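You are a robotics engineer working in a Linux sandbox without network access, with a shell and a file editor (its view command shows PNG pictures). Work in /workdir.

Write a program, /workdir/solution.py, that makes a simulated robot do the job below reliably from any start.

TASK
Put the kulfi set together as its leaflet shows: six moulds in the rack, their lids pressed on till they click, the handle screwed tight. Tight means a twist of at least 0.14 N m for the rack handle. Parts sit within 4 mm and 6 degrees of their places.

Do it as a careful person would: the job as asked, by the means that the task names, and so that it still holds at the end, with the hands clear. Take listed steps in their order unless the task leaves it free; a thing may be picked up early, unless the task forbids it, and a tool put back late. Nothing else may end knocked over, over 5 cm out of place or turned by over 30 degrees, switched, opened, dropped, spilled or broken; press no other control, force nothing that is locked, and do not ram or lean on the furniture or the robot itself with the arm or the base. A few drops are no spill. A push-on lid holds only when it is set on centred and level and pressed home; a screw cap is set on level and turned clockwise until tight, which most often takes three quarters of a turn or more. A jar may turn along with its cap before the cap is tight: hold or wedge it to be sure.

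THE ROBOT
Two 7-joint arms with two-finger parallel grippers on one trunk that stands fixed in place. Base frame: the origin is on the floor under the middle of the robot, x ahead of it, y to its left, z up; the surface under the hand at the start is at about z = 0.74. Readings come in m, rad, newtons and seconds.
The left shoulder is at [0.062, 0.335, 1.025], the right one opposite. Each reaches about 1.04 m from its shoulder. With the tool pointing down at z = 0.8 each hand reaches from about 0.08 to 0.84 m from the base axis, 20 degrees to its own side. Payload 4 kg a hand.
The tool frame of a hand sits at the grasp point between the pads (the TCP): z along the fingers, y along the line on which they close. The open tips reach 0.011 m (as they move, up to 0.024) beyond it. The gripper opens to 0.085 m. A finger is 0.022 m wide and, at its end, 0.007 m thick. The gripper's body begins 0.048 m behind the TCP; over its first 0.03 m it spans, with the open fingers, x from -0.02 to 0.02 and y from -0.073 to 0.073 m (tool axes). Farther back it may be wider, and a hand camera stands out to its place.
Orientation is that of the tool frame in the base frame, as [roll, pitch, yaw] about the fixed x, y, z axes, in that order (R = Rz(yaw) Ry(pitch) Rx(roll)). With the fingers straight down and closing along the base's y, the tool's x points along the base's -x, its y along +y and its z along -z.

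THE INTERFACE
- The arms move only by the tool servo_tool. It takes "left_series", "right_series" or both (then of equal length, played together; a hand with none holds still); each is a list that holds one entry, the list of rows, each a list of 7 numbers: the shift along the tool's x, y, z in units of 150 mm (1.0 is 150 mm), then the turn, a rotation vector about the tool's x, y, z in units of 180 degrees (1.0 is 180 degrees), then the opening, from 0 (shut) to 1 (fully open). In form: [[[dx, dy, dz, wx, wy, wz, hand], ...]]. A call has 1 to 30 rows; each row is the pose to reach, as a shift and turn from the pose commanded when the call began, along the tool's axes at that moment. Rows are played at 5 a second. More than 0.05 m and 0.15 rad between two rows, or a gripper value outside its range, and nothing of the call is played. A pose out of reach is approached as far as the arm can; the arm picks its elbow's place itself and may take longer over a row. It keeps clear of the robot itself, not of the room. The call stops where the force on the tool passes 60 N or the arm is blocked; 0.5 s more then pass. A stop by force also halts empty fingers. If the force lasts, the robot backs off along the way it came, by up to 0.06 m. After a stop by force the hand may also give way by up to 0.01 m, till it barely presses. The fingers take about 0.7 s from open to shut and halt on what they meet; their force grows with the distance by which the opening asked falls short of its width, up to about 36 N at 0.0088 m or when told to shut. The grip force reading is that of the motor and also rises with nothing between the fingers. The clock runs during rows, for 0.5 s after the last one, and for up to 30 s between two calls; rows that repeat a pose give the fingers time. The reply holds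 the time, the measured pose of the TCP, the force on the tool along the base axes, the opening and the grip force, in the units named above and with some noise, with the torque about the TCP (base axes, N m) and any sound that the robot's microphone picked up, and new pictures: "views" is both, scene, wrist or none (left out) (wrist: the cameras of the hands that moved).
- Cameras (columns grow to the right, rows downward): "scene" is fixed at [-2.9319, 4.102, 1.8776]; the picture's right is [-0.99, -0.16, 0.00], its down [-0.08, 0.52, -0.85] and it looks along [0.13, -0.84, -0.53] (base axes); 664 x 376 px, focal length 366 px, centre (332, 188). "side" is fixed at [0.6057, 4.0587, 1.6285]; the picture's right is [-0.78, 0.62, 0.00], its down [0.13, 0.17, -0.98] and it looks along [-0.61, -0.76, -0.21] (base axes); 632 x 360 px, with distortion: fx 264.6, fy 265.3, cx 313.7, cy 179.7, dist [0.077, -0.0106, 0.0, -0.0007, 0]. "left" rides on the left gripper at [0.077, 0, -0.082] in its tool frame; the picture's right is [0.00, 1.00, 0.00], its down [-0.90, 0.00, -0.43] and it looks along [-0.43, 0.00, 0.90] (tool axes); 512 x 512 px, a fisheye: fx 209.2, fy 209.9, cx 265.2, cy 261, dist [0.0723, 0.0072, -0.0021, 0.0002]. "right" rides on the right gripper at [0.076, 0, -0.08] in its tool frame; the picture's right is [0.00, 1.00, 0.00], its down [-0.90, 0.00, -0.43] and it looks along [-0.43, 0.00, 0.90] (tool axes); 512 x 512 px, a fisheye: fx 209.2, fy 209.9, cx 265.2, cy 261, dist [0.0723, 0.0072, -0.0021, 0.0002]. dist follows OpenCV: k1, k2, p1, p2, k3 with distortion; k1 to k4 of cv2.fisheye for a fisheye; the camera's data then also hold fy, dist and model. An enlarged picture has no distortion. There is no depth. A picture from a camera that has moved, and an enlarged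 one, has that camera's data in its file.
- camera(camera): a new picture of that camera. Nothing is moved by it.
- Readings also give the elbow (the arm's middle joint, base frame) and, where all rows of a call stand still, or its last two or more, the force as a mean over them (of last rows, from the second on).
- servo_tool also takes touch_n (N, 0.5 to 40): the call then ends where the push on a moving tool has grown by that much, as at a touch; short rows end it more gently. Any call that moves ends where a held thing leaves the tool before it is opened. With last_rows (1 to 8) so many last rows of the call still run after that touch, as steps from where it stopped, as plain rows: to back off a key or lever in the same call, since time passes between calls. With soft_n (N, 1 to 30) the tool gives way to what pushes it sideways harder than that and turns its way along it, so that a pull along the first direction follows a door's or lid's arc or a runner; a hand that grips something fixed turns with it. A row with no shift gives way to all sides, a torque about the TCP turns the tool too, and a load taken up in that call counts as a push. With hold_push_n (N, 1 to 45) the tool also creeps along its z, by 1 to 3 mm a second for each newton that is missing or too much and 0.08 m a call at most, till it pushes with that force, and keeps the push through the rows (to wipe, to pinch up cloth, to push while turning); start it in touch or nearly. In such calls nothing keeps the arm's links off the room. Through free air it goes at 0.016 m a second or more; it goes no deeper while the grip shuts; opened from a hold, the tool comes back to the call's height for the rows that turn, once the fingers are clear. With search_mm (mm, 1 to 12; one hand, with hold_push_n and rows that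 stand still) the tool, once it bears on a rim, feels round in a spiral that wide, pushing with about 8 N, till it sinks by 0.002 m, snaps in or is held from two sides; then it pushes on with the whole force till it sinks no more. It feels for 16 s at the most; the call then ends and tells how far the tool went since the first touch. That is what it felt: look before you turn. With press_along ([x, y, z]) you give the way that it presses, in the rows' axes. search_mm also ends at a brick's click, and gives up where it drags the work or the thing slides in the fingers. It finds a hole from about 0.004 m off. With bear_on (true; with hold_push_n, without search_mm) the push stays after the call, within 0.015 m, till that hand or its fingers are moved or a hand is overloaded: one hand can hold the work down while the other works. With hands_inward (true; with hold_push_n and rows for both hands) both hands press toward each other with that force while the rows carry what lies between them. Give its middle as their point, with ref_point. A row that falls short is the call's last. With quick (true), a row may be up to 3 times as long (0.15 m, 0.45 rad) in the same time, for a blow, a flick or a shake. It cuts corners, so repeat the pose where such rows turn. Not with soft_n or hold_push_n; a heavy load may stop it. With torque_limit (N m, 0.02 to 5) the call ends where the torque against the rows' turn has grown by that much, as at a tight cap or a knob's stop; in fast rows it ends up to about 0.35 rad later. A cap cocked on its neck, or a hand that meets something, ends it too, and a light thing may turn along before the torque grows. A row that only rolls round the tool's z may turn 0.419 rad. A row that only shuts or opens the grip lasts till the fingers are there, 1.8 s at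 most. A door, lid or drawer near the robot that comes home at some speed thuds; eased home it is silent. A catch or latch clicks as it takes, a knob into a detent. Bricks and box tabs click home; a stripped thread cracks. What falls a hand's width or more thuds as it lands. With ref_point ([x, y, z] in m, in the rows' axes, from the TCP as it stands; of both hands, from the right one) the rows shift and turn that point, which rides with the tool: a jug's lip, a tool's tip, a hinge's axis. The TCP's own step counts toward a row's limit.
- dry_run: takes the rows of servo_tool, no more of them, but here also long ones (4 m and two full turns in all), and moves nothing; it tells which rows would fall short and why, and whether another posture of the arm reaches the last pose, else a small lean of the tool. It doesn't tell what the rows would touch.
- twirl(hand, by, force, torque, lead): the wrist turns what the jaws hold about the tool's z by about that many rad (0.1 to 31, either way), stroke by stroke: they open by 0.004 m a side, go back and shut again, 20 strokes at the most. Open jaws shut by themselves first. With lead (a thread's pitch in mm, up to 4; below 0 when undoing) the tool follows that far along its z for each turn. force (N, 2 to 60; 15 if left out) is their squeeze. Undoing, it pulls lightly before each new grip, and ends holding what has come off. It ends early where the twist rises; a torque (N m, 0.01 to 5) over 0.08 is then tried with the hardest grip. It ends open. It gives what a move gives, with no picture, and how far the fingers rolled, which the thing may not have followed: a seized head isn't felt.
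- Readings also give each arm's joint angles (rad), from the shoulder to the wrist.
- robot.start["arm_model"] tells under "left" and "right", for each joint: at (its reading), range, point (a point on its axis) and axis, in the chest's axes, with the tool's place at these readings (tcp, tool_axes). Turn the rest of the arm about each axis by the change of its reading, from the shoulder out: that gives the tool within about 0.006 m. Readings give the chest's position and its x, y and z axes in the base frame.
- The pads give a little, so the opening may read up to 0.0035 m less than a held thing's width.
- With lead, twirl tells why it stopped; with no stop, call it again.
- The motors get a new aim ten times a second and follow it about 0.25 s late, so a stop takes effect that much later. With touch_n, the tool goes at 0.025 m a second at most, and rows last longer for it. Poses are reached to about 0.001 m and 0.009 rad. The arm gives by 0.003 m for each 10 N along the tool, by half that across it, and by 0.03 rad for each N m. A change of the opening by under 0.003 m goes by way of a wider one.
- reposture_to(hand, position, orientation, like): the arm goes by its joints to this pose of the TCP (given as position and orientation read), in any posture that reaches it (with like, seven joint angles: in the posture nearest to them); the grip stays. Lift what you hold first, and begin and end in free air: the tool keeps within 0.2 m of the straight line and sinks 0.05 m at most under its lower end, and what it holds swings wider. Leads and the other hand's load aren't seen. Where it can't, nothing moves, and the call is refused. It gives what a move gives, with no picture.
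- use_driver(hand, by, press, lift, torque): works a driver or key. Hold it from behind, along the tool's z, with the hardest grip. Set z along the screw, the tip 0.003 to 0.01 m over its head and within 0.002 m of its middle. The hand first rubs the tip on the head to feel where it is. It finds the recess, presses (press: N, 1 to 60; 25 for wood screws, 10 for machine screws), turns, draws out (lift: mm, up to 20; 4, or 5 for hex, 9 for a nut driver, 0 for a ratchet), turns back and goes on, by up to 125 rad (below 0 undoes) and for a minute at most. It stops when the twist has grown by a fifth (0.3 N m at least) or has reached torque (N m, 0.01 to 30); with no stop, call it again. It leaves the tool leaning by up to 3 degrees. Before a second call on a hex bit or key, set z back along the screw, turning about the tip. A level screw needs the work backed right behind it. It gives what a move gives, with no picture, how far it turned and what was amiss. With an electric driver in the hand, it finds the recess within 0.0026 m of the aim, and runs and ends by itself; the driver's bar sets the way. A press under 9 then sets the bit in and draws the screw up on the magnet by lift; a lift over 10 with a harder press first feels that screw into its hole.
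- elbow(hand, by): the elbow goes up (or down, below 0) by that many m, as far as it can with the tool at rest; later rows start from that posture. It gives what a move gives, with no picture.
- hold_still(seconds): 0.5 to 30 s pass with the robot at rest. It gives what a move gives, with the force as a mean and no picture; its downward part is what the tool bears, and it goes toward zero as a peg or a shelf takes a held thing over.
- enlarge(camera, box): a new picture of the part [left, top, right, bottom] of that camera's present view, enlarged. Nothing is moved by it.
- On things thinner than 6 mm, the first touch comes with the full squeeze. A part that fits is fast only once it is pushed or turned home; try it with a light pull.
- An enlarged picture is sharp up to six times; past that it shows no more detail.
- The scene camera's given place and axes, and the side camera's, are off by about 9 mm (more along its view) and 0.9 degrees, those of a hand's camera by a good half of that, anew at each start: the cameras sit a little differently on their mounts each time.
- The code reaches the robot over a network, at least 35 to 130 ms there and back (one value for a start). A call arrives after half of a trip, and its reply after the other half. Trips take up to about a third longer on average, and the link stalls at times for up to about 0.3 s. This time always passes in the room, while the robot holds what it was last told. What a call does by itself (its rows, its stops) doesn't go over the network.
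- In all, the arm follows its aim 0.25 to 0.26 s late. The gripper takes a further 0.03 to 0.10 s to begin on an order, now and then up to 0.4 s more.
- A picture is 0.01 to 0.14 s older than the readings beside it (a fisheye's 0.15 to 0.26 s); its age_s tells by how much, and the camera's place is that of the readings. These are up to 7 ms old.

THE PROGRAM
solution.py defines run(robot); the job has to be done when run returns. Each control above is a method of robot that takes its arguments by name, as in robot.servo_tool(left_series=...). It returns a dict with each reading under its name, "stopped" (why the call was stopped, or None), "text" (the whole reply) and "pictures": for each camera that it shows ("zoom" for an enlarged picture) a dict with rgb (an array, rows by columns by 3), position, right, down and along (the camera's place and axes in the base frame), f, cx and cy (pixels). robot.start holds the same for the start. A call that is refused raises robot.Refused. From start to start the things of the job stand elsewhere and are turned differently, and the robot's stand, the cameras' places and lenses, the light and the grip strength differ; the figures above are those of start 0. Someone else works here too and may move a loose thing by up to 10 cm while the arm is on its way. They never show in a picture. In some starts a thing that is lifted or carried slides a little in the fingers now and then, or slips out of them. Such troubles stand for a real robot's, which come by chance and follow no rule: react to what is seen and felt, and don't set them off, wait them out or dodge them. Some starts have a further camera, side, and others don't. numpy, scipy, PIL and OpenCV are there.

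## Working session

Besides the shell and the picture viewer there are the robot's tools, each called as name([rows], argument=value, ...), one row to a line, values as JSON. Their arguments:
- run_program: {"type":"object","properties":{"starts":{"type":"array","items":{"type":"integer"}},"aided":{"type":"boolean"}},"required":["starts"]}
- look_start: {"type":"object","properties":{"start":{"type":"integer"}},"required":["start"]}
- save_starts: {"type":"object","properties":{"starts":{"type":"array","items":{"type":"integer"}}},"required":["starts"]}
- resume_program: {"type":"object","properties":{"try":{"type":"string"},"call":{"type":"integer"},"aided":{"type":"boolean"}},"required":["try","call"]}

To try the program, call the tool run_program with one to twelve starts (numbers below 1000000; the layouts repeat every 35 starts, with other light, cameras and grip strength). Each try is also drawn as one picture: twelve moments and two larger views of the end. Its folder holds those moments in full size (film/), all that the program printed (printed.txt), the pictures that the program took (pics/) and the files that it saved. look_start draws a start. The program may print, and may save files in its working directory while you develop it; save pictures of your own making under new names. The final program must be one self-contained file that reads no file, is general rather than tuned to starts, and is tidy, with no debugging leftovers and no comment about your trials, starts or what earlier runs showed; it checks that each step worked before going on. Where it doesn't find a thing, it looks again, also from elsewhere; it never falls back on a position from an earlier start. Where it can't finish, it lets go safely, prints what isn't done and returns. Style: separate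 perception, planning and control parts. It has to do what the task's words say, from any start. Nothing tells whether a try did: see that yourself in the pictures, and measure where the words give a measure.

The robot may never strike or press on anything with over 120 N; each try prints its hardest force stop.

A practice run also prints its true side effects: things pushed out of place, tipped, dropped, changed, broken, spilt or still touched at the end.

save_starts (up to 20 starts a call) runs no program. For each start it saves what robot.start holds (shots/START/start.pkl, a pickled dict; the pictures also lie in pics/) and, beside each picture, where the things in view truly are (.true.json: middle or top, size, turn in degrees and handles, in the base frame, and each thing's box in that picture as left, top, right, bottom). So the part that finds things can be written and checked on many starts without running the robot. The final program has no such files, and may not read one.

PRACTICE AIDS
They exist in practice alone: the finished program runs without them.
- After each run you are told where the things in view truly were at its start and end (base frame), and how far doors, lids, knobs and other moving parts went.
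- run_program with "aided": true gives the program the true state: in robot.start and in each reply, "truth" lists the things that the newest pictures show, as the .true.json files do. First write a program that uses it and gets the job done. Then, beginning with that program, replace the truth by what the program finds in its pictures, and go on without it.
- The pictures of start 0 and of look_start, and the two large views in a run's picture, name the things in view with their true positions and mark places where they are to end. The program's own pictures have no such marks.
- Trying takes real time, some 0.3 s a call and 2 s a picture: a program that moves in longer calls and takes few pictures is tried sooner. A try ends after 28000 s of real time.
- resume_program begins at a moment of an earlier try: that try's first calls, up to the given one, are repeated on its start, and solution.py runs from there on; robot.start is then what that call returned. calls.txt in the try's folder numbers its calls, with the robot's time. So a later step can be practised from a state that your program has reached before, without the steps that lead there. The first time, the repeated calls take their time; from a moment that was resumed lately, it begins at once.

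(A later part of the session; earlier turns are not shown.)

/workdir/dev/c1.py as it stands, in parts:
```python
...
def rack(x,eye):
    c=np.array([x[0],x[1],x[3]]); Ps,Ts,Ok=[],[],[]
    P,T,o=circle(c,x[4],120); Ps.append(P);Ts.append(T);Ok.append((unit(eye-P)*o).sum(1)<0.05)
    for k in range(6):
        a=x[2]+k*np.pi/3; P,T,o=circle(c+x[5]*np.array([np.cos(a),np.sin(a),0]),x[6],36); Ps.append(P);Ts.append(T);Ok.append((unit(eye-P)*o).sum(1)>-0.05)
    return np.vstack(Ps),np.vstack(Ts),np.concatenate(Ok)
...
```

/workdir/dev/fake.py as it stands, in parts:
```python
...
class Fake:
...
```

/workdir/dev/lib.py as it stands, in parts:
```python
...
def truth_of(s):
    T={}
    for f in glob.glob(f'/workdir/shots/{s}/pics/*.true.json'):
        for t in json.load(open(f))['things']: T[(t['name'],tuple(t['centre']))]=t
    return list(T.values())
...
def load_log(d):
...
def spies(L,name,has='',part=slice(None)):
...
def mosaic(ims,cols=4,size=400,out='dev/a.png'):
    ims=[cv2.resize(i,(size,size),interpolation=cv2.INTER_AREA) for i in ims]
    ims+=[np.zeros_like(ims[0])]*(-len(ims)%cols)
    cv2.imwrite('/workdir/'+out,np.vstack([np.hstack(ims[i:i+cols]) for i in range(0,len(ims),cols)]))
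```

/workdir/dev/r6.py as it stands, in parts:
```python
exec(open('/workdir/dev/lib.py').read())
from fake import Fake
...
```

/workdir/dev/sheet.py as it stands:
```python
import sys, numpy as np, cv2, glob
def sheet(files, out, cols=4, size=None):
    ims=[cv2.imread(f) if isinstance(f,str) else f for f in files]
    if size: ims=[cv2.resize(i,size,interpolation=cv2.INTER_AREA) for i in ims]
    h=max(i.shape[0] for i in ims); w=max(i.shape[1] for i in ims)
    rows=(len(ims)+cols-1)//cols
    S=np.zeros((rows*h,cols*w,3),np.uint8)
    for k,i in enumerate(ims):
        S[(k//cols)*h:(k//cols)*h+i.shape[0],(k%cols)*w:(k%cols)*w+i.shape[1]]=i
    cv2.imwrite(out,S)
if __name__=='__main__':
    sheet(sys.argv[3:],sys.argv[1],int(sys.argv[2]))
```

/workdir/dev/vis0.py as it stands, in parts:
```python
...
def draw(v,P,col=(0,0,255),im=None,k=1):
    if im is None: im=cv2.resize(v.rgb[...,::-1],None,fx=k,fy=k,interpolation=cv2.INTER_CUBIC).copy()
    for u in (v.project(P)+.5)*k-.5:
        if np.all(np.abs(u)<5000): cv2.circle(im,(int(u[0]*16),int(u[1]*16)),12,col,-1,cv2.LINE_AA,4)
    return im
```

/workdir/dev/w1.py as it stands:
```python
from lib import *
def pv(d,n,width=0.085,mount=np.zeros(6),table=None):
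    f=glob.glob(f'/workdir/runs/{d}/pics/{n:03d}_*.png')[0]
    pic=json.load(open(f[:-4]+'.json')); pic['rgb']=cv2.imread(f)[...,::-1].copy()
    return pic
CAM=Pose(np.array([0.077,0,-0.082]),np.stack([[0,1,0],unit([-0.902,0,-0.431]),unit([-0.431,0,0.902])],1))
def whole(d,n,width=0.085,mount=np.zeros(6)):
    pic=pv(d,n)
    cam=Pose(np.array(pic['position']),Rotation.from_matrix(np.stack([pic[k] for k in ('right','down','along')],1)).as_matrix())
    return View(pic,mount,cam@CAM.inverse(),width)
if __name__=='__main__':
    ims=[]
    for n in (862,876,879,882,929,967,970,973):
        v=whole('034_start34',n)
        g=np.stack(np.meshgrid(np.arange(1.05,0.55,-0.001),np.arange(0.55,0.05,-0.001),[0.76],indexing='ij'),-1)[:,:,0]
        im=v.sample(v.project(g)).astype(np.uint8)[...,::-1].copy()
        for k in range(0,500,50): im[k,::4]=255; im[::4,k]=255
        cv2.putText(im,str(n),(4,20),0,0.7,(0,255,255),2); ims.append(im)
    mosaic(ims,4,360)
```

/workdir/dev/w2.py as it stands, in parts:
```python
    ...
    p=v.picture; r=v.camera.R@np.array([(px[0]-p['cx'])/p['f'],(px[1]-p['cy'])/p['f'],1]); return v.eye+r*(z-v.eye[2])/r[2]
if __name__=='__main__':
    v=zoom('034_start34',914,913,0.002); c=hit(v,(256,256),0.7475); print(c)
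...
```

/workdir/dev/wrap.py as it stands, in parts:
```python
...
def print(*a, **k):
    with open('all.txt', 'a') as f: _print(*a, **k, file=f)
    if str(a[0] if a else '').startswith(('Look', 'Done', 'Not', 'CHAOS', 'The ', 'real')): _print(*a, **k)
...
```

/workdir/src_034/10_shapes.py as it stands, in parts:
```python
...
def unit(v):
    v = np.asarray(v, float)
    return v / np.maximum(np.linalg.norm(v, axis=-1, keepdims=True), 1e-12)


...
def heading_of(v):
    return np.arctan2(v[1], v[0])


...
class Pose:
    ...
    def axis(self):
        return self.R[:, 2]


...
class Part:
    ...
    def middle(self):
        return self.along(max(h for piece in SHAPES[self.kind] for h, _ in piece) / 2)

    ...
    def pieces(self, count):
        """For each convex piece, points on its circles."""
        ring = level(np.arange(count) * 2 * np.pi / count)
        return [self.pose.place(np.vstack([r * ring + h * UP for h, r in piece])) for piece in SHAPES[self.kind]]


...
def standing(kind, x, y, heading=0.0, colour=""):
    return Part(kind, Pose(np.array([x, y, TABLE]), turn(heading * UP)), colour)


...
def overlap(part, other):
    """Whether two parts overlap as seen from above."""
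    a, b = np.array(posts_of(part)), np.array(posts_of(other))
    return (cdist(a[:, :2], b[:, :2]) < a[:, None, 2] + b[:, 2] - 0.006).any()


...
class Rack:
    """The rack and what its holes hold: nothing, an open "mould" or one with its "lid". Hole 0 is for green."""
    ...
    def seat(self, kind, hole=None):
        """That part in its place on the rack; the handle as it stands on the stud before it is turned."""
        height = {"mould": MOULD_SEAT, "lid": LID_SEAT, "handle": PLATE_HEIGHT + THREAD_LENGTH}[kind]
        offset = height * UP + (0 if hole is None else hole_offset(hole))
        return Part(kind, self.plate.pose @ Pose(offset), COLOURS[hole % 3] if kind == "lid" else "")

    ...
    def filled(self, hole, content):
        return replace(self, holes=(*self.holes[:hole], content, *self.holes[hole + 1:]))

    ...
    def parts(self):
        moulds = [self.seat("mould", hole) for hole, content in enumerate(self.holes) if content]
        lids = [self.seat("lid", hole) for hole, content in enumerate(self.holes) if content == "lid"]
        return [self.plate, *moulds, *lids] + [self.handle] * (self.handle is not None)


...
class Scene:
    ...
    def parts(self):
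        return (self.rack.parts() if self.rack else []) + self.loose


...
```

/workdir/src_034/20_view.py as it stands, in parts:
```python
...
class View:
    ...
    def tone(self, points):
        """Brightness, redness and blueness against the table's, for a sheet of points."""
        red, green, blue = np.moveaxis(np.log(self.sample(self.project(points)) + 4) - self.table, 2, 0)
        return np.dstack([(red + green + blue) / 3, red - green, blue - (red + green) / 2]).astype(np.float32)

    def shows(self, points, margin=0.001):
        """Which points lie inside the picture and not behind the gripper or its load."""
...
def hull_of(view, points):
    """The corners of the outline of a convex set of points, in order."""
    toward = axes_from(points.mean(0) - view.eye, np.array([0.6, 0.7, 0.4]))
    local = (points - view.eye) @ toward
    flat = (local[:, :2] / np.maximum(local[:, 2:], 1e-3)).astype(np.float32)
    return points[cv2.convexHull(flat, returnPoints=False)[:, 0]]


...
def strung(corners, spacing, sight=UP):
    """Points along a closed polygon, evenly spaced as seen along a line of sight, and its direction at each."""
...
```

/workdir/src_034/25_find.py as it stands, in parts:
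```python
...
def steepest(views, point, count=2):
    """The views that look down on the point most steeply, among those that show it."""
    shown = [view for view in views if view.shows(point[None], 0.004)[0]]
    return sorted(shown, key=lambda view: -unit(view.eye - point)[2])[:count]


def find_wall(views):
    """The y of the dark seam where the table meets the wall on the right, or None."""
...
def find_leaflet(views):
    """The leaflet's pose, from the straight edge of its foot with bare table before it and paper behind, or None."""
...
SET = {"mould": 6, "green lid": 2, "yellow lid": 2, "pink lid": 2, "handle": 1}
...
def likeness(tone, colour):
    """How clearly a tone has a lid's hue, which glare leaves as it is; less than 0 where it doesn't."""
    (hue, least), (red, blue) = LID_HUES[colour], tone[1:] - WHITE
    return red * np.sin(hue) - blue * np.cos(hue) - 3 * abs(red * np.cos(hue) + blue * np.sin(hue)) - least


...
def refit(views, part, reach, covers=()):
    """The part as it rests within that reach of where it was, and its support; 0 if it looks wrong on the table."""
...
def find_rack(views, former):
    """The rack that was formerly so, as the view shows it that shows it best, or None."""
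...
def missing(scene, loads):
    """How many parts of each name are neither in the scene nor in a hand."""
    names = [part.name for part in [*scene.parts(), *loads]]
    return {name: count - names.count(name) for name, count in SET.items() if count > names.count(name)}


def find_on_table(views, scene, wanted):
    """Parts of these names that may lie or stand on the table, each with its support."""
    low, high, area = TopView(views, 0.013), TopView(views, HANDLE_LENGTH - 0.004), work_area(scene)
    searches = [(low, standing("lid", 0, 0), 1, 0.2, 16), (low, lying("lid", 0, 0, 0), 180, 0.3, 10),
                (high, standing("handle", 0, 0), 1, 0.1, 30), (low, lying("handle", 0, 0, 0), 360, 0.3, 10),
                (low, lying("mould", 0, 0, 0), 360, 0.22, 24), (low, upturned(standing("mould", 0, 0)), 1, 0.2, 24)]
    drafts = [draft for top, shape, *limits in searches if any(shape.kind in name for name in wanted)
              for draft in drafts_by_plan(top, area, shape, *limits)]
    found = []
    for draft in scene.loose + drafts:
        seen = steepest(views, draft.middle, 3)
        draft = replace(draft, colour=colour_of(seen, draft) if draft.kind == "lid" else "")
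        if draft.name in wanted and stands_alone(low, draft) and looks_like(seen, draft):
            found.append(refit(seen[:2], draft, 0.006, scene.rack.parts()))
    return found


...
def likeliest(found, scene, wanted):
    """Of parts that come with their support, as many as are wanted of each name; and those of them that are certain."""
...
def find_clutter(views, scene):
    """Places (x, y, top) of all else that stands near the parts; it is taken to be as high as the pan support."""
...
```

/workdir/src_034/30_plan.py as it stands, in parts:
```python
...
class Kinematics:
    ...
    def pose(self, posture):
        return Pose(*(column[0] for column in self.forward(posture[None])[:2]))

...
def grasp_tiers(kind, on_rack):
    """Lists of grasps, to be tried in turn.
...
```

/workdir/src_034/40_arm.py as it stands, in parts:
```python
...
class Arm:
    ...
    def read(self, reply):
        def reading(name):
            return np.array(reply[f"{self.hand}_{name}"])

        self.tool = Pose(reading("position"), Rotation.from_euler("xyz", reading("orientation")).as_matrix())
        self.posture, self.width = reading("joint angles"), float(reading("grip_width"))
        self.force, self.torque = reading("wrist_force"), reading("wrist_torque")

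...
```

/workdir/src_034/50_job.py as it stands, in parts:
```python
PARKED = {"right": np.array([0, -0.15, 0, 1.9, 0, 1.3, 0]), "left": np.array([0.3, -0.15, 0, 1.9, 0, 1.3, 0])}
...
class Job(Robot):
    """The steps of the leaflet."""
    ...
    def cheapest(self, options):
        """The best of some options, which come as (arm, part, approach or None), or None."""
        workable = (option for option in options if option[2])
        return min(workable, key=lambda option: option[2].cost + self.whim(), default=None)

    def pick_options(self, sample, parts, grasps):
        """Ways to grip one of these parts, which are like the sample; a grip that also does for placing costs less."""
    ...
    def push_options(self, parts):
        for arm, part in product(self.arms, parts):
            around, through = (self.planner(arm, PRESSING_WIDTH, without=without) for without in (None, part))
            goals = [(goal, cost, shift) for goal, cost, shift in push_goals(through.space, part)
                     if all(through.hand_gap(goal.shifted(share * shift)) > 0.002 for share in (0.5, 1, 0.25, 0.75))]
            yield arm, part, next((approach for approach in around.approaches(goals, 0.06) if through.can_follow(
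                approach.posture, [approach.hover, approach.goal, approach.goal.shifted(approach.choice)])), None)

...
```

```bash
cd /workdir/dev && nproc && free -g | head -2 && cat > w3.py <<'E'
from lib import *
from multiprocessing import Pool
cv2.setNumThreads(1)
def one(d):
    L=load_log(d); out=[]
    S=spies(L,'find_on_table')
    for (views,scene,wanted),res in S[:1]+S[1:][-2:]:
        found=find_on_table(views,replace(scene,loose=[]),SET)
        want=missing(replace(scene,loose=[]),[])
        chosen,cert=likeliest([f for f in found if f[0].name in wanted],scene,wanted)
        for p,s in found:
            if s<0.36: continue
            if p not in chosen and any(overlap(p,c) for c in chosen): continue
            seen=steepest(views,p.middle,3)
            s3=refit(seen,p,0.004,scene.rack.parts())[1]
            out.append((d[-12:],len(views),p.name,p in chosen,p.middle.round(3).tolist(),round(p.pose.axis[2],1),round(s,2),round(s3,2)))
    return out
if __name__=='__main__':
    D=sorted(os.path.dirname(f) for f in glob.glob('/workdir/runs/0[23][248]_*/log.pkl'))
    with Pool(4) as P: R=sum(P.map(one,D,1),[])
    pickle.dump(R,open('w3.pkl','wb'))
    for r in R:
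        if not r[3] or r[6]<0.55: print(*r)
    for k in ('mould','lid','handle'):
        for c in (6,7): print(k,c,np.histogram([r[c] for r in R if r[3] and k in r[2]],np.arange(0.2,1.01,.05))[0])
E
OMP_NUM_THREADS=1 OPENBLAS_NUM_THREADS=1 timeout 560 python w3.py
```

```text
2
               total        used        free      shared  buff/cache   available
Mem:               3           0           3           0           0           3
024_start140 6 mould False [0.969, -0.38, 0.752] 0.1 0.37 0.37
024_start140 6 mould False [0.581, 0.423, 0.752] 0.1 0.44 0.45
024_start140 6 handle False [0.751, 0.224, 0.783] 1.0 0.48 0.48
024_start140 6 mould False [0.254, -0.147, 0.752] 0.1 0.44 0.45
024_start140 6 mould False [0.586, -0.217, 0.752] 0.1 0.38 0.35
024_start140 6 mould False [0.958, -0.376, 0.752] 0.1 0.38 0.35
024_start140 6 mould False [0.226, -0.288, 0.752] 0.1 0.41 0.4
024_start140 6 mould False [0.843, 0.362, 0.752] 0.1 0.44 0.44
024_start140 6 mould False [0.79, 0.303, 0.752] 0.1 0.36 0.38
024_start140 6 mould False [0.195, -0.297, 0.752] 0.1 0.44 0.44
024_start140 6 mould False [0.195, -0.305, 0.752] 0.1 0.43 0.43
024_start140 6 mould False [0.565, -0.199, 0.752] 0.1 0.4 0.37
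024_start140 6 mould False [0.767, 0.257, 0.783] -1.0 0.45 0.45
024_start140 14 yellow lid False [0.806, 0.326, 0.747] -1.0 0.63 0.61
024_start140 14 mould False [0.964, -0.378, 0.752] 0.1 0.36 0.37
024_start140 14 mould False [0.585, -0.216, 0.752] 0.1 0.37 0.28
024_start140 14 mould False [0.678, 0.342, 0.752] 0.1 0.4 0.33
024_start140 14 mould False [0.653, -0.222, 0.752] 0.1 0.37 0.32
024_start140 14 mould False [0.688, 0.349, 0.752] 0.1 0.37 0.36
024_start140 14 mould False [0.769, 0.257, 0.783] -1.0 0.39 0.41
024_start154 6 mould False [0.928, -0.323, 0.752] 0.1 0.41 0.41
024_start154 6 mould False [0.573, 0.31, 0.752] 0.1 0.38 0.41
024_start154 6 mould False [0.665, 0.379, 0.752] 0.1 0.44 0.46
024_start154 6 mould False [0.646, 0.398, 0.752] 0.1 0.4 0.4
024_start154 6 mould False [0.663, 0.382, 0.752] 0.1 0.45 0.48
024_start154 6 mould False [0.201, -0.184, 0.752] 0.1 0.43 0.46
024_start154 6 mould False [0.202, -0.178, 0.752] 0.1 0.42 0.45
024_start154 6 mould False [0.202, -0.353, 0.752] 0.1 0.48 0.48
024_start154 6 mould False [0.519, -0.475, 0.752] 0.1 0.4 0.4
024_start154 6 mould False [0.194, -0.395, 0.783] -1.0 0.37 0.0
024_start154 6 mould False [0.579, -0.185, 0.752] 0.1 0.43 0.36
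024_start154 6 mould False [0.566, -0.162, 0.752] 0.1 0.41 0.4
024_start154 6 mould False [0.2, -0.103, 0.752] 0.1 0.39 0.39
024_start154 6 mould False [0.199, -0.124, 0.752] 0.1 0.41 0.41
024_start154 6 mould False [0.2, -0.099, 0.752] 0.1 0.39 0.39
024_start154 6 mould True [0.2, -0.284, 0.752] 0.1 0.46 0.48
024_start154 6 mould False [0.201, -0.175, 0.752] 0.1 0.39 0.39
024_start154 6 mould False [1.021, -0.47, 0.752] 0.1 0.45 0.44
024_start154 6 mould False [0.2, -0.05, 0.752] 0.1 0.38 0.42
024_start154 6 mould False [0.232, -0.295, 0.752] 0.1 0.37 0.37
024_start154 14 mould False [0.2, -0.113, 0.752] 0.1 0.44 0.41
024_start154 14 mould False [0.2, 0.024, 0.752] 0.1 0.45 0.38
024_start154 14 mould False [0.2, -0.043, 0.752] 0.1 0.45 0.45
024_start154 14 mould False [0.2, -0.043, 0.752] 0.1 0.45 0.45
024_start154 14 mould False [0.922, -0.321, 0.752] 0.1 0.37 0.35
024_start154 14 mould False [0.2, -0.009, 0.752] 0.1 0.43 0.38
024_start154 14 mould False [0.2, -0.009, 0.752] 0.1 0.43 0.38
024_start154 14 mould False [0.719, 0.255, 0.783] -1.0 0.38 0.3
028_start175 6 mould True [0.741, -0.348, 0.752] 0.1 0.52 0.55
028_start175 6 mould False [0.607, 0.368, 0.752] 0.1 0.41 0.4
028_start175 6 mould False [0.236, -0.273, 0.752] 0.1 0.5 0.35
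028_start175 6 mould False [0.761, 0.25, 0.783] -1.0 0.41 0.28
028_start175 14 mould False [0.769, 0.252, 0.783] -1.0 0.48 0.43
028_start175 14 mould False [0.593, -0.212, 0.783] -1.0 0.39 0.32
028_start175 6 mould False [0.6, -0.227, 0.752] 0.1 0.36 0.28
028_start175 6 mould False [0.196, -0.309, 0.752] 0.1 0.41 0.41
028_start175 6 mould False [0.947, -0.368, 0.752] 0.1 0.43 0.44
028_start175 6 mould False [0.956, -0.374, 0.752] 0.1 0.4 0.41
028_start175 6 mould False [0.729, 0.331, 0.783] -1.0 0.36 0.36
028_start176 6 mould False [0.952, 0.404, 0.752] 0.1 0.54 0.56
028_start176 6 mould False [0.94, 0.404, 0.752] 0.1 0.54 0.55
028_start176 6 mould False [0.91, 0.421, 0.752] 0.1 0.6 0.6
028_start176 6 mould False [1.01, 0.403, 0.752] 0.1 0.53 0.49
028_start176 6 mould False [0.871, 0.422, 0.752] 0.1 0.37 0.37
028_start176 6 mould False [0.51, 0.401, 0.752] 0.1 0.44 0.43
028_start176 6 mould False [0.548, 0.312, 0.752] 0.1 0.39 0.38
028_start176 6 mould False [0.536, 0.397, 0.752] 0.1 0.41 0.41
028_start176 6 mould False [0.539, 0.404, 0.752] 0.1 0.42 0.42
028_start176 6 mould False [0.755, 0.278, 0.783] -1.0 0.4 0.32
028_start177 6 mould False [0.548, 0.363, 0.752] 0.1 0.39 0.38
028_start177 6 mould False [0.445, -0.141, 0.752] 0.1 0.36 0.3
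028_start177 6 mould False [0.579, 0.305, 0.752] 0.1 0.37 0.35
028_start177 6 mould False [0.535, 0.437, 0.752] 0.1 0.46 0.46
028_start177 6 mould False [0.202, -0.417, 0.752] 0.1 0.4 0.4
028_start177 6 mould False [0.202, -0.397, 0.752] 0.1 0.5 0.5
028_start179 6 mould False [0.524, 0.352, 0.752] 0.1 0.47 0.36
028_start179 6 mould False [0.748, 0.301, 0.752] 0.1 0.37 0.32
028_start179 6 mould False [0.711, 0.252, 0.783] -1.0 0.37 0.33
028_start181 6 mould False [0.945, 0.404, 0.752] 0.1 0.55 0.57
028_start181 6 mould False [0.931, 0.404, 0.752] 0.1 0.49 0.57
028_start181 6 mould False [0.915, 0.426, 0.752] 0.1 0.62 0.62
028_start181 6 mould False [1.009, 0.41, 0.752] 0.1 0.51 0.5
028_start181 6 mould False [0.544, 0.308, 0.752] 0.1 0.36 0.37
028_start181 6 mould False [0.87, 0.421, 0.752] 0.1 0.4 0.32
028_start181 6 mould False [0.648, 0.342, 0.752] 0.1 0.48 0.47
028_start181 6 mould False [0.203, -0.287, 0.752] 0.1 0.4 0.4
028_start181 6 mould False [0.679, 0.433, 0.752] 0.1 0.38 0.38
028_start181 6 mould False [0.943, 0.404, 0.752] 0.1 0.57 0.56
028_start181 6 mould False [0.918, 0.404, 0.752] 0.1 0.5 0.5
028_start181 6 mould False [0.917, 0.404, 0.752] 0.1 0.5 0.51
028_start181 6 mould False [1.007, 0.409, 0.752] 0.1 0.51 0.5
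028_start181 6 mould False [0.657, 0.328, 0.752] 0.1 0.45 0.44
028_start181 6 mould False [0.603, 0.437, 0.752] 0.1 0.51 0.51
028_start181 6 mould False [0.892, 0.436, 0.752] 0.1 0.4 0.41
028_start181 6 mould False [0.665, 0.354, 0.752] 0.1 0.39 0.35
028_start181 6 mould False [0.203, -0.299, 0.752] 0.1 0.4 0.4
028_start181 6 mould False [0.203, -0.278, 0.752] 0.1 0.39 0.4
028_start181 6 mould False [0.203, -0.317, 0.752] 0.1 0.44 0.44
028_start181 6 mould False [0.203, -0.262, 0.752] 0.1 0.39 0.39
028_start181 6 mould False [0.717, 0.201, 0.783] -1.0 0.43 0.35
028_start181 6 mould False [0.677, 0.392, 0.783] -1.0 0.43 0.41
028_start184 6 yellow lid False [0.755, 0.275, 0.747] -1.0 0.6 0.49
028_start184 6 mould False [0.949, 0.403, 0.752] 0.1 0.59 0.58
028_start184 6 mould False [0.915, 0.424, 0.752] 0.1 0.59 0.58
028_start184 6 mould False [0.953, 0.403, 0.752] 0.1 0.59 0.58
028_start184 6 mould False [1.009, 0.408, 0.752] 0.1 0.55 0.54
028_start184 6 mould False [0.906, 0.403, 0.752] 0.1 0.49 0.47
028_start184 6 mould False [0.51, 0.4, 0.752] 0.1 0.43 0.44
028_start184 6 mould False [0.882, 0.435, 0.752] 0.1 0.43 0.44
028_start184 6 mould False [0.584, 0.404, 0.752] 0.1 0.44 0.44
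028_start184 6 mould False [0.534, 0.391, 0.752] 0.1 0.45 0.45
028_start185 6 yellow lid False [0.854, 0.324, 0.747] 1.0 0.57 0.57
028_start185 6 mould False [0.283, -0.062, 0.752] 0.1 0.49 0.47
028_start185 6 mould False [0.976, -0.324, 0.752] 0.1 0.47 0.46
028_start185 6 mould False [0.302, -0.273, 0.752] 0.1 0.48 0.41
028_start185 6 mould False [0.894, 0.363, 0.752] 0.1 0.5 0.5
028_start185 6 mould False [0.868, 0.344, 0.783] -1.0 0.4 0.39
028_start185 6 mould False [0.812, 0.249, 0.783] -1.0 0.36 0.37
028_start185 6 yellow lid False [0.851, 0.321, 0.747] 1.0 0.5 0.51
028_start185 6 mould False [0.978, -0.325, 0.752] 0.1 0.41 0.41
028_start185 6 mould False [0.68, -0.221, 0.752] 0.1 0.43 0.36
028_start185 6 mould False [0.267, -0.21, 0.752] 0.1 0.37 0.27
028_start185 6 mould False [0.893, 0.364, 0.752] 0.1 0.46 0.46
028_start185 6 mould False [0.302, -0.027, 0.752] 0.1 0.47 0.46
028_start185 6 mould False [0.911, -0.119, 0.752] 0.1 0.41 0.4
028_start185 6 mould False [0.847, 0.3, 0.752] 0.1 0.36 0.28
028_start185 6 mould False [0.302, -0.042, 0.752] 0.1 0.49 0.49
028_start185 6 mould False [0.864, 0.342, 0.783] -1.0 0.37 0.36
028_start185 6 mould False [0.817, 0.256, 0.783] -1.0 0.46 0.46
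028_start185 6 mould False [0.652, 0.316, 0.783] -1.0 0.38 0.38
028_start185 6 mould False [0.634, 0.334, 0.783] -1.0 0.36 0.36
028_start188 6 handle False [0.759, 0.148, 0.783] 1.0 0.39 0.29
028_start188 6 mould False [0.721, -0.433, 0.752] 0.1 0.45 0.44
028_start188 6 mould False [0.741, -0.422, 0.752] 0.1 0.42 0.43
028_start188 6 mould False [0.986, 0.353, 0.752] 0.1 0.48 0.48
028_start188 6 mould False [0.233, -0.321, 0.752] 0.1 0.41 0.41
028_start188 6 mould False [0.994, 0.359, 0.752] 0.1 0.46 0.47
028_start188 6 mould False [0.969, 0.353, 0.752] 0.1 0.5 0.5
028_start188 6 mould False [0.955, 0.354, 0.752] 0.1 0.49 0.51
028_start188 6 mould False [0.737, -0.425, 0.752] 0.1 0.4 0.38
028_start188 6 mould False [0.765, 0.154, 0.783] -1.0 0.4 0.29
028_start188 6 mould False [0.722, -0.436, 0.752] 0.1 0.45 0.49
028_start188 6 mould False [0.732, -0.409, 0.752] 0.1 0.53 0.48
028_start188 6 mould False [0.998, 0.352, 0.752] 0.1 0.6 0.61
028_start188 6 mould False [0.642, 0.396, 0.752] 0.1 0.45 0.45
028_start188 6 mould False [0.231, -0.333, 0.752] 0.1 0.39 0.39
028_start188 6 mould False [0.224, -0.13, 0.752] 0.1 0.39 0.4
028_start188 6 mould False [0.611, 0.243, 0.752] 0.1 0.38 0.38
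028_start188 6 mould False [0.672, -0.37, 0.752] 0.1 0.38 0.33
028_start188 6 mould False [0.526, -0.256, 0.752] 0.1 0.37 0.35
028_start188 6 mould False [0.573, 0.261, 0.752] 0.1 0.37 0.37
028_start188 6 mould False [0.766, 0.155, 0.783] -1.0 0.4 0.31
028_start188 6 mould True [0.648, -0.378, 0.752] 0.1 0.54 0.52
028_start188 6 mould False [0.644, 0.349, 0.752] 0.1 0.39 0.39
028_start188 6 mould False [0.222, -0.158, 0.752] 0.1 0.38 0.38
028_start188 6 mould False [0.653, 0.387, 0.752] 0.1 0.37 0.36
028_start188 6 mould False [0.635, 0.387, 0.752] 0.1 0.59 0.59
028_start188 6 mould False [0.219, -0.462, 0.752] 0.1 0.37 0.37
028_start188 6 mould False [0.654, 0.387, 0.752] 0.1 0.57 0.57
028_start188 6 mould False [1.003, 0.353, 0.752] 0.1 0.5 0.49
028_start188 6 mould False [0.743, 0.316, 0.752] 0.1 0.42 0.42
028_start188 6 mould False [0.612, 0.397, 0.752] 0.1 0.53 0.54
028_start188 6 mould False [0.999, 0.378, 0.752] 0.1 0.52 0.51
028_start188 6 mould False [0.247, -0.452, 0.783] -1.0 0.47 0.47
028_start190 6 mould False [0.526, 0.349, 0.752] 0.1 0.49 0.37
028_start190 6 mould False [0.578, 0.305, 0.752] 0.1 0.38 0.39
028_start190 6 mould False [0.204, -0.416, 0.752] 0.1 0.38 0.39
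028_start190 6 mould False [0.204, -0.4, 0.752] 0.1 0.4 0.41
028_start190 6 mould False [0.203, -0.327, 0.752] 0.1 0.4 0.36
028_start190 6 yellow lid False [0.755, 0.323, 0.747] 1.0 0.62 0.61
028_start190 6 mould False [0.898, -0.369, 0.752] 0.1 0.37 0.37
028_start190 6 mould False [0.204, 0.184, 0.752] 0.1 0.4 0.4
028_start190 6 mould False [0.204, 0.008, 0.752] 0.1 0.4 0.39
028_start190 6 mould False [0.197, -0.325, 0.752] 0.1 0.43 0.44
028_start190 6 mould False [0.197, -0.341, 0.752] 0.1 0.42 0.42
028_start191 6 handle False [0.721, 0.147, 0.783] 1.0 0.41 0.32
028_start191 6 mould False [0.983, 0.423, 0.752] 0.1 0.45 0.45
028_start191 6 mould False [0.937, 0.36, 0.752] 0.1 0.53 0.55
028_start191 6 mould False [1.008, 0.36, 0.752] 0.1 0.54 0.54
028_start191 6 mould False [0.948, 0.355, 0.752] 0.1 0.53 0.53
028_start191 6 mould False [0.951, 0.397, 0.752] 0.1 0.51 0.51
028_start191 6 mould False [0.918, 0.355, 0.752] 0.1 0.48 0.49
028_start191 6 mould False [0.917, 0.355, 0.752] 0.1 0.5 0.5
028_start191 6 mould False [0.609, 0.392, 0.752] 0.1 0.38 0.37
028_start191 6 mould False [0.548, 0.435, 0.752] 0.1 0.43 0.42
028_start191 6 mould False [0.555, 0.398, 0.752] 0.1 0.53 0.54
028_start191 6 mould False [0.81, -0.009, 0.783] -1.0 0.38 0.28
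028_start192 6 mould False [0.525, 0.348, 0.752] 0.1 0.46 0.35
028_start192 6 mould False [0.533, 0.434, 0.752] 0.1 0.36 0.38
028_start192 6 mould False [0.748, 0.301, 0.752] 0.1 0.39 0.32
028_start192 6 mould False [0.578, 0.306, 0.752] 0.1 0.39 0.38
028_start192 6 mould False [0.204, -0.355, 0.752] 0.1 0.45 0.39
028_start192 6 mould False [0.201, 0.112, 0.752] 0.1 0.38 0.38
028_start192 6 mould False [0.713, 0.25, 0.783] -1.0 0.36 0.34
028_start192 6 yellow lid False [0.755, 0.326, 0.747] -1.0 0.6 0.61
028_start192 6 mould False [0.91, -0.308, 0.752] 0.1 0.44 0.43
028_start192 6 mould False [0.525, 0.349, 0.752] 0.1 0.46 0.4
028_start192 6 mould False [0.537, -0.169, 0.752] 0.1 0.36 0.32
028_start192 6 mould False [0.58, -0.218, 0.752] 0.1 0.37 0.33
028_start192 6 mould False [1.054, 0.202, 0.752] 0.1 0.39 0.39
028_start192 6 mould False [0.532, 0.434, 0.752] 0.1 0.4 0.4
028_start192 6 mould False [0.576, 0.31, 0.752] 0.1 0.43 0.43
028_start192 6 mould False [0.203, -0.383, 0.752] 0.1 0.39 0.4
028_start192 6 mould False [0.522, 0.348, 0.752] 0.1 0.43 0.33
028_start194 6 yellow lid False [0.852, 0.323, 0.747] 1.0 0.46 0.0
028_start194 6 mould False [0.268, -0.063, 0.752] 0.1 0.44 0.43
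028_start194 6 mould False [0.303, -0.116, 0.752] 0.1 0.38 0.36
028_start194 6 mould False [0.892, 0.365, 0.752] 0.1 0.51 0.51
028_start194 6 mould False [0.868, 0.345, 0.783] -1.0 0.41 0.42
/032_start28 6 mould True [0.705, -0.304, 0.752] 0.1 0.53 0.58
/032_start28 6 mould False [0.664, 0.385, 0.752] 0.1 0.39 0.39
/032_start28 6 mould False [0.659, 0.402, 0.752] 0.1 0.39 0.4
/032_start28 6 mould False [0.501, -0.178, 0.752] 0.1 0.41 0.37
/032_start28 6 mould False [0.201, -0.22, 0.752] 0.1 0.42 0.48
/032_start28 6 mould False [0.203, -0.353, 0.752] 0.1 0.46 0.46
/032_start28 14 yellow lid False [0.756, 0.326, 0.747] -1.0 0.6 0.67
/032_start28 14 yellow lid False [0.756, 0.326, 0.747] -1.0 0.61 0.67
/032_start28 14 mould False [0.522, 0.403, 0.752] 0.1 0.37 0.34
/032_start28 14 mould False [0.202, 0.042, 0.752] 0.1 0.4 0.39
/032_start28 14 mould False [0.203, -0.432, 0.752] 0.1 0.46 0.48
/032_start28 14 mould False [0.717, 0.254, 0.783] -1.0 0.47 0.35
mould 6 [ 0  0  0  0  0  1  3  7  5 20 28 24 16  3  0  0]
mould 7 [ 0  0  0  0  0  2  3  6  5 18 30 33 10  0  0  0]
lid 6 [ 0  0  0  0  0  0  0  2  6 18 32 46 34 17  0  0]
lid 7 [ 0  0  0  0  0  0  0  3 12 20 28 41 41 10  0  0]
handle 6 [ 0  0  0  0  0  0  0  0  1  2  1  4  8 10  2  0]
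handle 7 [0 0 0 0 0 0 0 0 3 3 3 4 8 7 0 0]
```

```bash
cd /workdir/dev && cat > w4.py <<'E'
from lib import *
from multiprocessing import Pool
cv2.setNumThreads(1)
def beyond(view,lid):
    hull=hull_of(view,lid.pieces(24)[0]); sight=unit(lid.middle-view.eye)
    points,ahead=strung(hull,0.004,sight)
    out=unit(np.cross(ahead,sight)); out*=np.sign((out*(points-lid.middle)).sum(1))[:,None]
    ring=points+0.007*out
    t=view.tone(ring[None])[0]; ok=view.shows(ring)
    return np.mean([likeness(x,lid.colour)>0 for x in t]*ok)
def one(d):
    L=load_log(d); out=[]
    S=spies(L,'find_on_table')
    for (views,scene,wanted),res in S[:1]+S[1:][-2:]:
        found=find_on_table(views,replace(scene,loose=[]),{k:2 for k in SET if 'lid' in k})
        for p,s in found:
            if s<0.36: continue
            seen=steepest(views,p.middle,5)
            out.append((d[-12:],len(views),p.name,p.middle.round(3).tolist(),round(p.pose.axis[2],1),round(s,2),[round(float(beyond(v,p)),2) for v in seen],[int(np.degrees(np.arccos(unit(v.eye-p.middle)[2]))) for v in seen]))
    return out
if __name__=='__main__':
    D=sorted(os.path.dirname(f) for f in glob.glob('/workdir/runs/0[23][01248]_*/log.pkl'))
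    with Pool(2) as P: R=sum(P.map(one,D,1),[])
    pickle.dump(R,open('w4.pkl','wb'))
    print(len(R))
    for r in R:
        if r[3][1]>0.22 or np.median(r[6][:3])>0.03: print(*r)
E
OMP_NUM_THREADS=1 OPENBLAS_NUM_THREADS=1 timeout 560 python w4.py; python - <<'E'
from lib import *
for s in (32,34):
    for t in truth_of(s): print(s,t['name'],t['centre'],t.get('turn'),[k for k in t if k not in('name','centre','size','box')] if 'rack'==t['name'][-4:] else '')
E
```

```text
164
024_start140 14 yellow lid [0.806, 0.326, 0.747] -1.0 0.63 [0.0, 0.23, 0.24, 0.24] [21, 34, 36, 52]
028_start184 6 yellow lid [0.755, 0.275, 0.747] -1.0 0.6 [0.17, 0.27, 0.18, 0.28] [27, 51, 52, 59]
028_start185 6 yellow lid [0.854, 0.324, 0.747] 1.0 0.57 [0.24, 0.06] [38, 55]
028_start185 6 yellow lid [0.851, 0.321, 0.747] 1.0 0.5 [0.29, 0.0] [33, 63]
028_start190 6 yellow lid [0.755, 0.323, 0.747] 1.0 0.62 [0.24, 0.25] [53, 58]
028_start192 6 yellow lid [0.755, 0.326, 0.747] -1.0 0.6 [0.11, 0.22] [31, 58]
028_start194 6 yellow lid [0.852, 0.323, 0.747] 1.0 0.46 [0.24, 0.03] [38, 56]
/032_start28 14 yellow lid [0.756, 0.326, 0.747] -1.0 0.6 [0.03, 0.23, 0.23, 0.24, 0.24] [22, 23, 34, 52, 55]
/032_start28 14 yellow lid [0.756, 0.326, 0.747] -1.0 0.61 [0.06, 0.23, 0.23, 0.24, 0.24] [22, 23, 34, 52, 55]
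32 kulfi rack [0.67, -0.113, 0.773] None ['yaw', 'tilt', 'foot_top_z']
32 kulfi mould [0.468, -0.016, 0.752] None 
32 kulfi mould [0.51, -0.246, 0.752] None 
32 kulfi mould [0.622, 0.083, 0.752] None 
32 kulfi mould [0.603, -0.281, 0.752] None 
32 kulfi mould [0.732, 0.052, 0.752] None 
32 kulfi mould [0.766, -0.343, 0.752] None 
32 green mould lid [0.505, -0.144, 0.747] None 
32 yellow mould lid [0.864, -0.433, 0.747] None 
32 pink mould lid [0.832, -0.107, 0.747] None 
32 green mould lid [0.604, -0.395, 0.747] None 
32 yellow mould lid [0.449, 0.131, 0.747] None 
32 pink mould lid [0.389, -0.247, 0.747] None 
32 rack handle [0.837, -0.238, 0.783] None 
34 kulfi rack [0.687, -0.119, 0.773] None ['yaw', 'tilt', 'foot_top_z']
34 kulfi mould [0.489, 0.033, 0.752] None 
34 kulfi mould [0.497, -0.255, 0.752] None 
34 kulfi mould [0.639, 0.05, 0.752] None 
34 kulfi mould [0.62, -0.302, 0.752] None 
34 kulfi mould [0.725, 0.074, 0.752] None 
34 kulfi mould [0.705, -0.285, 0.752] None 
34 green mould lid [0.518, 0.199, 0.747] None 
34 yellow mould lid [0.833, -0.442, 0.747] None 
34 pink mould lid [0.602, 0.144, 0.747] None 
34 green mould lid [0.462, -0.384, 0.747] None 
34 yellow mould lid [0.855, 0.178, 0.747] None 
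34 pink mould lid [0.627, -0.405, 0.747] None 
34 rack handle [0.808, -0.364, 0.783] None 
34 pan support [0.645, 0.38, 0.766] None 
```

```bash
cd /workdir/dev && cat > w5.py <<'E'
exec(open('/workdir/dev/lib.py').read())
exec(open('/workdir/dev/w1.py').read().split('\n',1)[1].split('if __name__')[0])
from fake import Fake
def setup(s,d,nums):
    V=[whole(d,n) for n in nums]
    job=Job(Fake(s)); sc=job.scene
    for a in job.arms: a.posture=PARKED[a.hand]
    sc.wall=find_wall(V); sc.leaflet=find_leaflet(V)
    T=truth_of(s); r=[t for t in T if t['name']=='kulfi rack'][0]
    sc.rack=find_rack(V,Rack(standing("rack", 0, 0, np.pi / 2)))
    h=heading_of(sc.rack.plate.pose.R[:,0])
    sc.rack=Rack(standing('rack',*r['centre'][:2],h))
    print(sc.wall,sc.leaflet.p,heading_of(sc.leaflet.R[:,0]),r['centre'],h)
    return job
if __name__=='__main__':
    job=setup(32,'034_start32',(65,69,73,78,81,85)); sc=job.scene
    print([sc.rack.seat('lid',h).pose.p for h in (2,5)])
    for open_ in (2,5):
      sc.rack=replace(sc.rack,holes=('lid',)*6).filled(open_,'mould')
      for dx in (-0.02,-0.01,-0.002,0.002,0.01,0.02):
        lid=standing('lid',0.832+dx,-0.107,colour='pink'); sc.loose=[lid,standing('handle',0.837,-0.238)]
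        t=time.time(); row=[]
        for grasps in grasp_tiers('lid',False):
            o=job.cheapest(job.pick_options(lid,[lid],grasps)); row.append(o and (o[0].hand,round(o[2].cost,2),o[2].choice[1],o[2].goal.axis.round(2)))
        o=job.cheapest(job.push_options([lid])); row.append(o and (o[0].hand,o[2].choice))
        print(open_,dx,row,round(time.time()-t,1))
E
OMP_NUM_THREADS=1 timeout 560 python w5.py
```

```text
   rack quality 0.49 [np.float64(0.81), np.float64(0.22)]
-0.48999999999999977 [ 0.908 -0.124  0.74 ] 0.03490658503988659 [0.67, -0.113, 0.773] 1.4906632227904648
[array([ 0.6176, -0.1379,  0.8215]), array([ 0.7224, -0.0881,  0.8215])]
2 -0.02 [None, None, ('right', array([0. , 0.1, 0. ]))] 5.1
2 -0.01 [('right', np.float64(2.78), 20, array([ 0.33,  0.09, -0.94])), ('right', np.float64(2.78), 20, array([ 0.33,  0.09, -0.94])), ('right', array([0.  , 0.06, 0.  ]))] 2.9
2 -0.002 [('right', np.float64(2.57), 20, array([ 0.3 ,  0.17, -0.94])), ('right', np.float64(2.57), 20, array([ 0.3 ,  0.17, -0.94])), ('right', array([-0.0259,  0.0966,  0.    ]))] 1.7
2 0.002 [('right', np.float64(2.5), 20, array([ 0.33,  0.09, -0.94])), ('right', np.float64(2.5), 20, array([ 0.33,  0.09, -0.94])), ('right', array([-0.0259,  0.0966,  0.    ]))] 2.2
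2 0.01 [('right', np.float64(2.43), 20, array([ 0.33,  0.09, -0.94])), ('right', np.float64(2.43), 20, array([ 0.33,  0.09, -0.94])), ('right', array([-0.03 , -0.052,  0.   ]))] 3.7
2 0.02 [('right', np.float64(2.43), 20, array([ 0.33,  0.09, -0.94])), ('right', np.float64(2.43), 20, array([ 0.33,  0.09, -0.94])), ('right', array([-0.0424, -0.0424,  0.    ]))] 6.3
5 -0.02 [None, None, ('right', array([0. , 0.1, 0. ]))] 5.1
5 -0.01 [('right', np.float64(1.95), 20, array([ 0.33,  0.09, -0.94])), ('right', np.float64(1.95), 20, array([ 0.33,  0.09, -0.94])), ('right', array([0.  , 0.06, 0.  ]))] 2.7
5 -0.002 [('right', np.float64(1.73), 20, array([ 0.33,  0.09, -0.94])), ('right', np.float64(1.73), 20, array([ 0.33,  0.09, -0.94])), ('right', array([-0.0259,  0.0966,  0.    ]))] 1.5
5 0.002 [('right', np.float64(1.66), 20, array([ 0.33,  0.09, -0.94])), ('right', np.float64(1.66), 20, array([ 0.33,  0.09, -0.94])), ('right', array([-0.0259,  0.0966,  0.    ]))] 1.9
5 0.01 [('right', np.float64(1.58), 20, array([ 0.33,  0.09, -0.94])), ('right', np.float64(1.58), 20, array([ 0.33,  0.09, -0.94])), ('right', array([-0.03 , -0.052,  0.   ]))] 3.6
5 0.02 [('right', np.float64(1.58), 20, array([ 0.33,  0.09, -0.94])), ('right', np.float64(1.58), 20, array([ 0.33,  0.09, -0.94])), ('right', array([-0.0424, -0.0424,  0.    ]))] 6.1
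```

```bash
cd /workdir/dev && cat > w6.py <<'E'
exec(open('/workdir/dev/w5.py').read().split("if __name__=='__main__':\n    job")[0])
job=setup(32,'034_start32',(65,69,73,78,81,85)); sc=job.scene; VERB=1
ims=[]
for nums,holes in (((65,69,73,78,81,85,89,92,96,100,104,107,110,114),('',)*6),((422,425,428,432,435,438),('lid','lid','mould','lid','mould','mould')),((495,498,501,505,508,511),('lid',)*5+('mould',)),((495,498,501,505,508,511),('lid','lid','mould','lid','lid','lid'))):
    V=[whole('034_start32',n,0.0516 if n>400 else 0.085) for n in nums]
    sc.rack=replace(sc.rack,holes=holes); sc.loose=[]
    lf=find_leaflet(V); print('wall',find_wall(V),lf and lf.p)
    wanted=missing(sc,[]); found=find_on_table(V,sc,wanted); sc.loose,c=likeliest(found,sc,wanted)
    print([(p.name,p.middle.round(3)) for p in sc.loose])
    sc.clutter=find_clutter(V,sc); print(len(sc.clutter),sc.clutter[(sc.clutter[:,1]<0.1)][:20])
    v=steepest(V,np.array([0.83,-0.1,0.75]))[0]
    ims.append(draw(v,sc.clutter))
mosaic(ims,2,600)
E
OMP_NUM_THREADS=1 timeout 560 python w6.py 2>&1 | cut -c1-600
```

```text
   rack quality 0.49 [np.float64(0.81), np.float64(0.22)]
-0.48999999999999977 [ 0.908 -0.124  0.74 ] 0.03490658503988659 [0.67, -0.113, 0.773] 1.4906632227904648
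wall -0.48999999999999977 [ 0.908 -0.124  0.74 ]
      handle [ 0.837 -0.236  0.783] 0.84
      green lid [ 0.603 -0.392  0.747] 0.8
      mould [0.729 0.053 0.752] 0.79
      pink lid [ 0.829 -0.104  0.747] 0.77
      mould [ 0.51  -0.244  0.752] 0.75
      pink lid [ 0.389 -0.245  0.747] 0.75
      green lid [ 0.505 -0.14   0.747] 0.74
      yellow lid [ 0.864 -0.43   0.747] 0.74
      mould [ 0.767 -0.341  0.752] 0.72
      yellow lid [0.446 0.134 0.747] 0.71
      mould [0.62  0.084 0.752] 0.69
      mould [ 0.603 -0.279  0.752] 0.66
      mould [ 0.466 -0.013  0.752] 0.66
      mould [ 0.614 -0.276  0.752] 0.44
      mould [ 0.786 -0.369  0.783] 0.37
      mould [ 0.251 -0.005  0.752] 0.36
      mould [0.762 0.256 0.783] 0.45
      mould [ 0.483 -0.284  0.783] 0.34
      mould [ 0.213 -0.347  0.752] 0.31
      handle [0.775 0.246 0.783] 0.38
      mould [ 0.957 -0.368  0.752] 0.37
      mould [0.705 0.395 0.752] 0.35
      mould [0.803 0.327 0.783] 0.34
[('handle', array([ 0.837, -0.236,  0.783])), ('green lid', array([ 0.603, -0.392,  0.747])), ('mould', array([0.729, 0.053, 0.752])), ('pink lid', array([ 0.829, -0.104,  0.747])), ('mould', array([ 0.51 , -0.244,  0.752])), ('pink lid', array([ 0.389, -0.245,  0.747])), ('green lid', array([ 0.505, -0.14 ,  0.747])), ('yellow lid', array([ 0.864, -0.43 ,  0.747])), ('mould', array([ 0.767, -0.341,  0.752])), ('yellow lid', array([0.446, 0.134, 0.747])), ('mould', array([0.62 , 0.084, 0.752])), ('mould', array([ 0.603, -0.279,  0.752])), ('mould', array([ 0.466, -0.013,  0.752]))]
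10 []
wall -0.48799999999999977 [ 0.908 -0.13   0.74 ]
      handle [ 0.836 -0.236  0.783] 0.85
      pink lid [ 0.389 -0.243  0.747] 0.81
      yellow lid [ 0.812 -0.286  0.747] 0.73
      pink lid [ 0.83  -0.105  0.747] 0.73
      handle [0.282 0.1   0.783] 0.31
[('handle', array([ 0.836, -0.236,  0.783])), ('pink lid', array([ 0.389, -0.243,  0.747])), ('yellow lid', array([ 0.812, -0.286,  0.747])), ('pink lid', array([ 0.83 , -0.105,  0.747]))]
52 [[ 0.5369 -0.1316  0.76  ]
 [ 0.5845 -0.065   0.76  ]
 [ 0.594  -0.046   0.76  ]
 [ 0.6035 -0.0365  0.76  ]
 [ 0.613  -0.027   0.76  ]
 [ 0.6225 -0.027   0.76  ]
 [ 0.632  -0.0175  0.76  ]
 [ 0.759  -0.1523  0.76  ]
 [ 0.7685 -0.1713  0.76  ]
 [ 0.7685 -0.1523  0.76  ]
 [ 0.7685 -0.1428  0.76  ]
 [ 0.7685 -0.1333  0.76  ]
 [ 0.7685 -0.1238  0.76  ]
 [ 0.778  -0.1428  0.76  ]
 [ 0.778  -0.1333  0.76  ]
 [ 0.778  -0.1238  0.76  ]
 [ 0.7875 -0.1333  0.76  ]
 [ 0.797  -0.0953  0.76  ]
 [ 0.8095 -0.2358  0.76  ]
 [ 0.816  -0.1428  0.76  ]]
wall -0.48999999999999977 [ 0.904 -0.124  0.74 ]
      handle [ 0.837 -0.236  0.783] 0.88
      pink lid [ 0.83  -0.105  0.747] 0.71
[('handle', array([ 0.837, -0.236,  0.783])), ('pink lid', array([ 0.83 , -0.105,  0.747]))]
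38 [[ 0.5175 -0.0736  0.76  ]
 [ 0.527  -0.0831  0.76  ]
 [ 0.527  -0.0736  0.76  ]
 [ 0.5365 -0.0926  0.76  ]
 [ 0.5365 -0.0831  0.76  ]
 [ 0.5365 -0.0736  0.76  ]
 [ 0.546  -0.0736  0.76  ]
 [ 0.565  -0.0736  0.76  ]
 [ 0.5745 -0.0546  0.76  ]
 [ 0.5745 -0.0451  0.76  ]
 [ 0.584  -0.0641  0.76  ]
 [ 0.584  -0.0546  0.76  ]
 [ 0.584  -0.0451  0.76  ]
 [ 0.584  -0.0356  0.76  ]
 [ 0.5935 -0.0451  0.76  ]
 [ 0.5935 -0.0356  0.76  ]
 [ 0.603  -0.0356  0.76  ]
 [ 0.6125 -0.0356  0.76  ]
 [ 0.622  -0.026   0.76  ]
 [ 0.5107 -0.0831  0.8   ]]
wall -0.48999999999999977 [ 0.904 -0.124  0.74 ]
      handle [ 0.837 -0.236  0.783] 0.88
      pink lid [ 0.83  -0.105  0.747] 0.71
[('handle', array([ 0.837, -0.236,  0.783])), ('pink lid', array([ 0.83 , -0.105,  0.747]))]
38 [[ 0.5175 -0.0736  0.76  ]
 [ 0.527  -0.0831  0.76  ]
 [ 0.527  -0.0736  0.76  ]
 [ 0.5365 -0.0926  0.76  ]
 [ 0.5365 -0.0831  0.76  ]
 [ 0.5365 -0.0736  0.76  ]
 [ 0.546  -0.0736  0.76  ]
 [ 0.565  -0.0736  0.76  ]
 [ 0.5745 -0.0546  0.76  ]
 [ 0.5745 -0.0451  0.76  ]
 [ 0.584  -0.0641  0.76  ]
 [ 0.584  -0.0546  0.76  ]
 [ 0.584  -0.0451  0.76  ]
 [ 0.584  -0.0356  0.76  ]
 [ 0.5935 -0.0451  0.76  ]
 [ 0.5935 -0.0356  0.76  ]
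 [ 0.603  -0.0356  0.76  ]
 [ 0.6125 -0.0356  0.76  ]
 [ 0.622  -0.026   0.76  ]
 [ 0.5107 -0.0831  0.8   ]]
```

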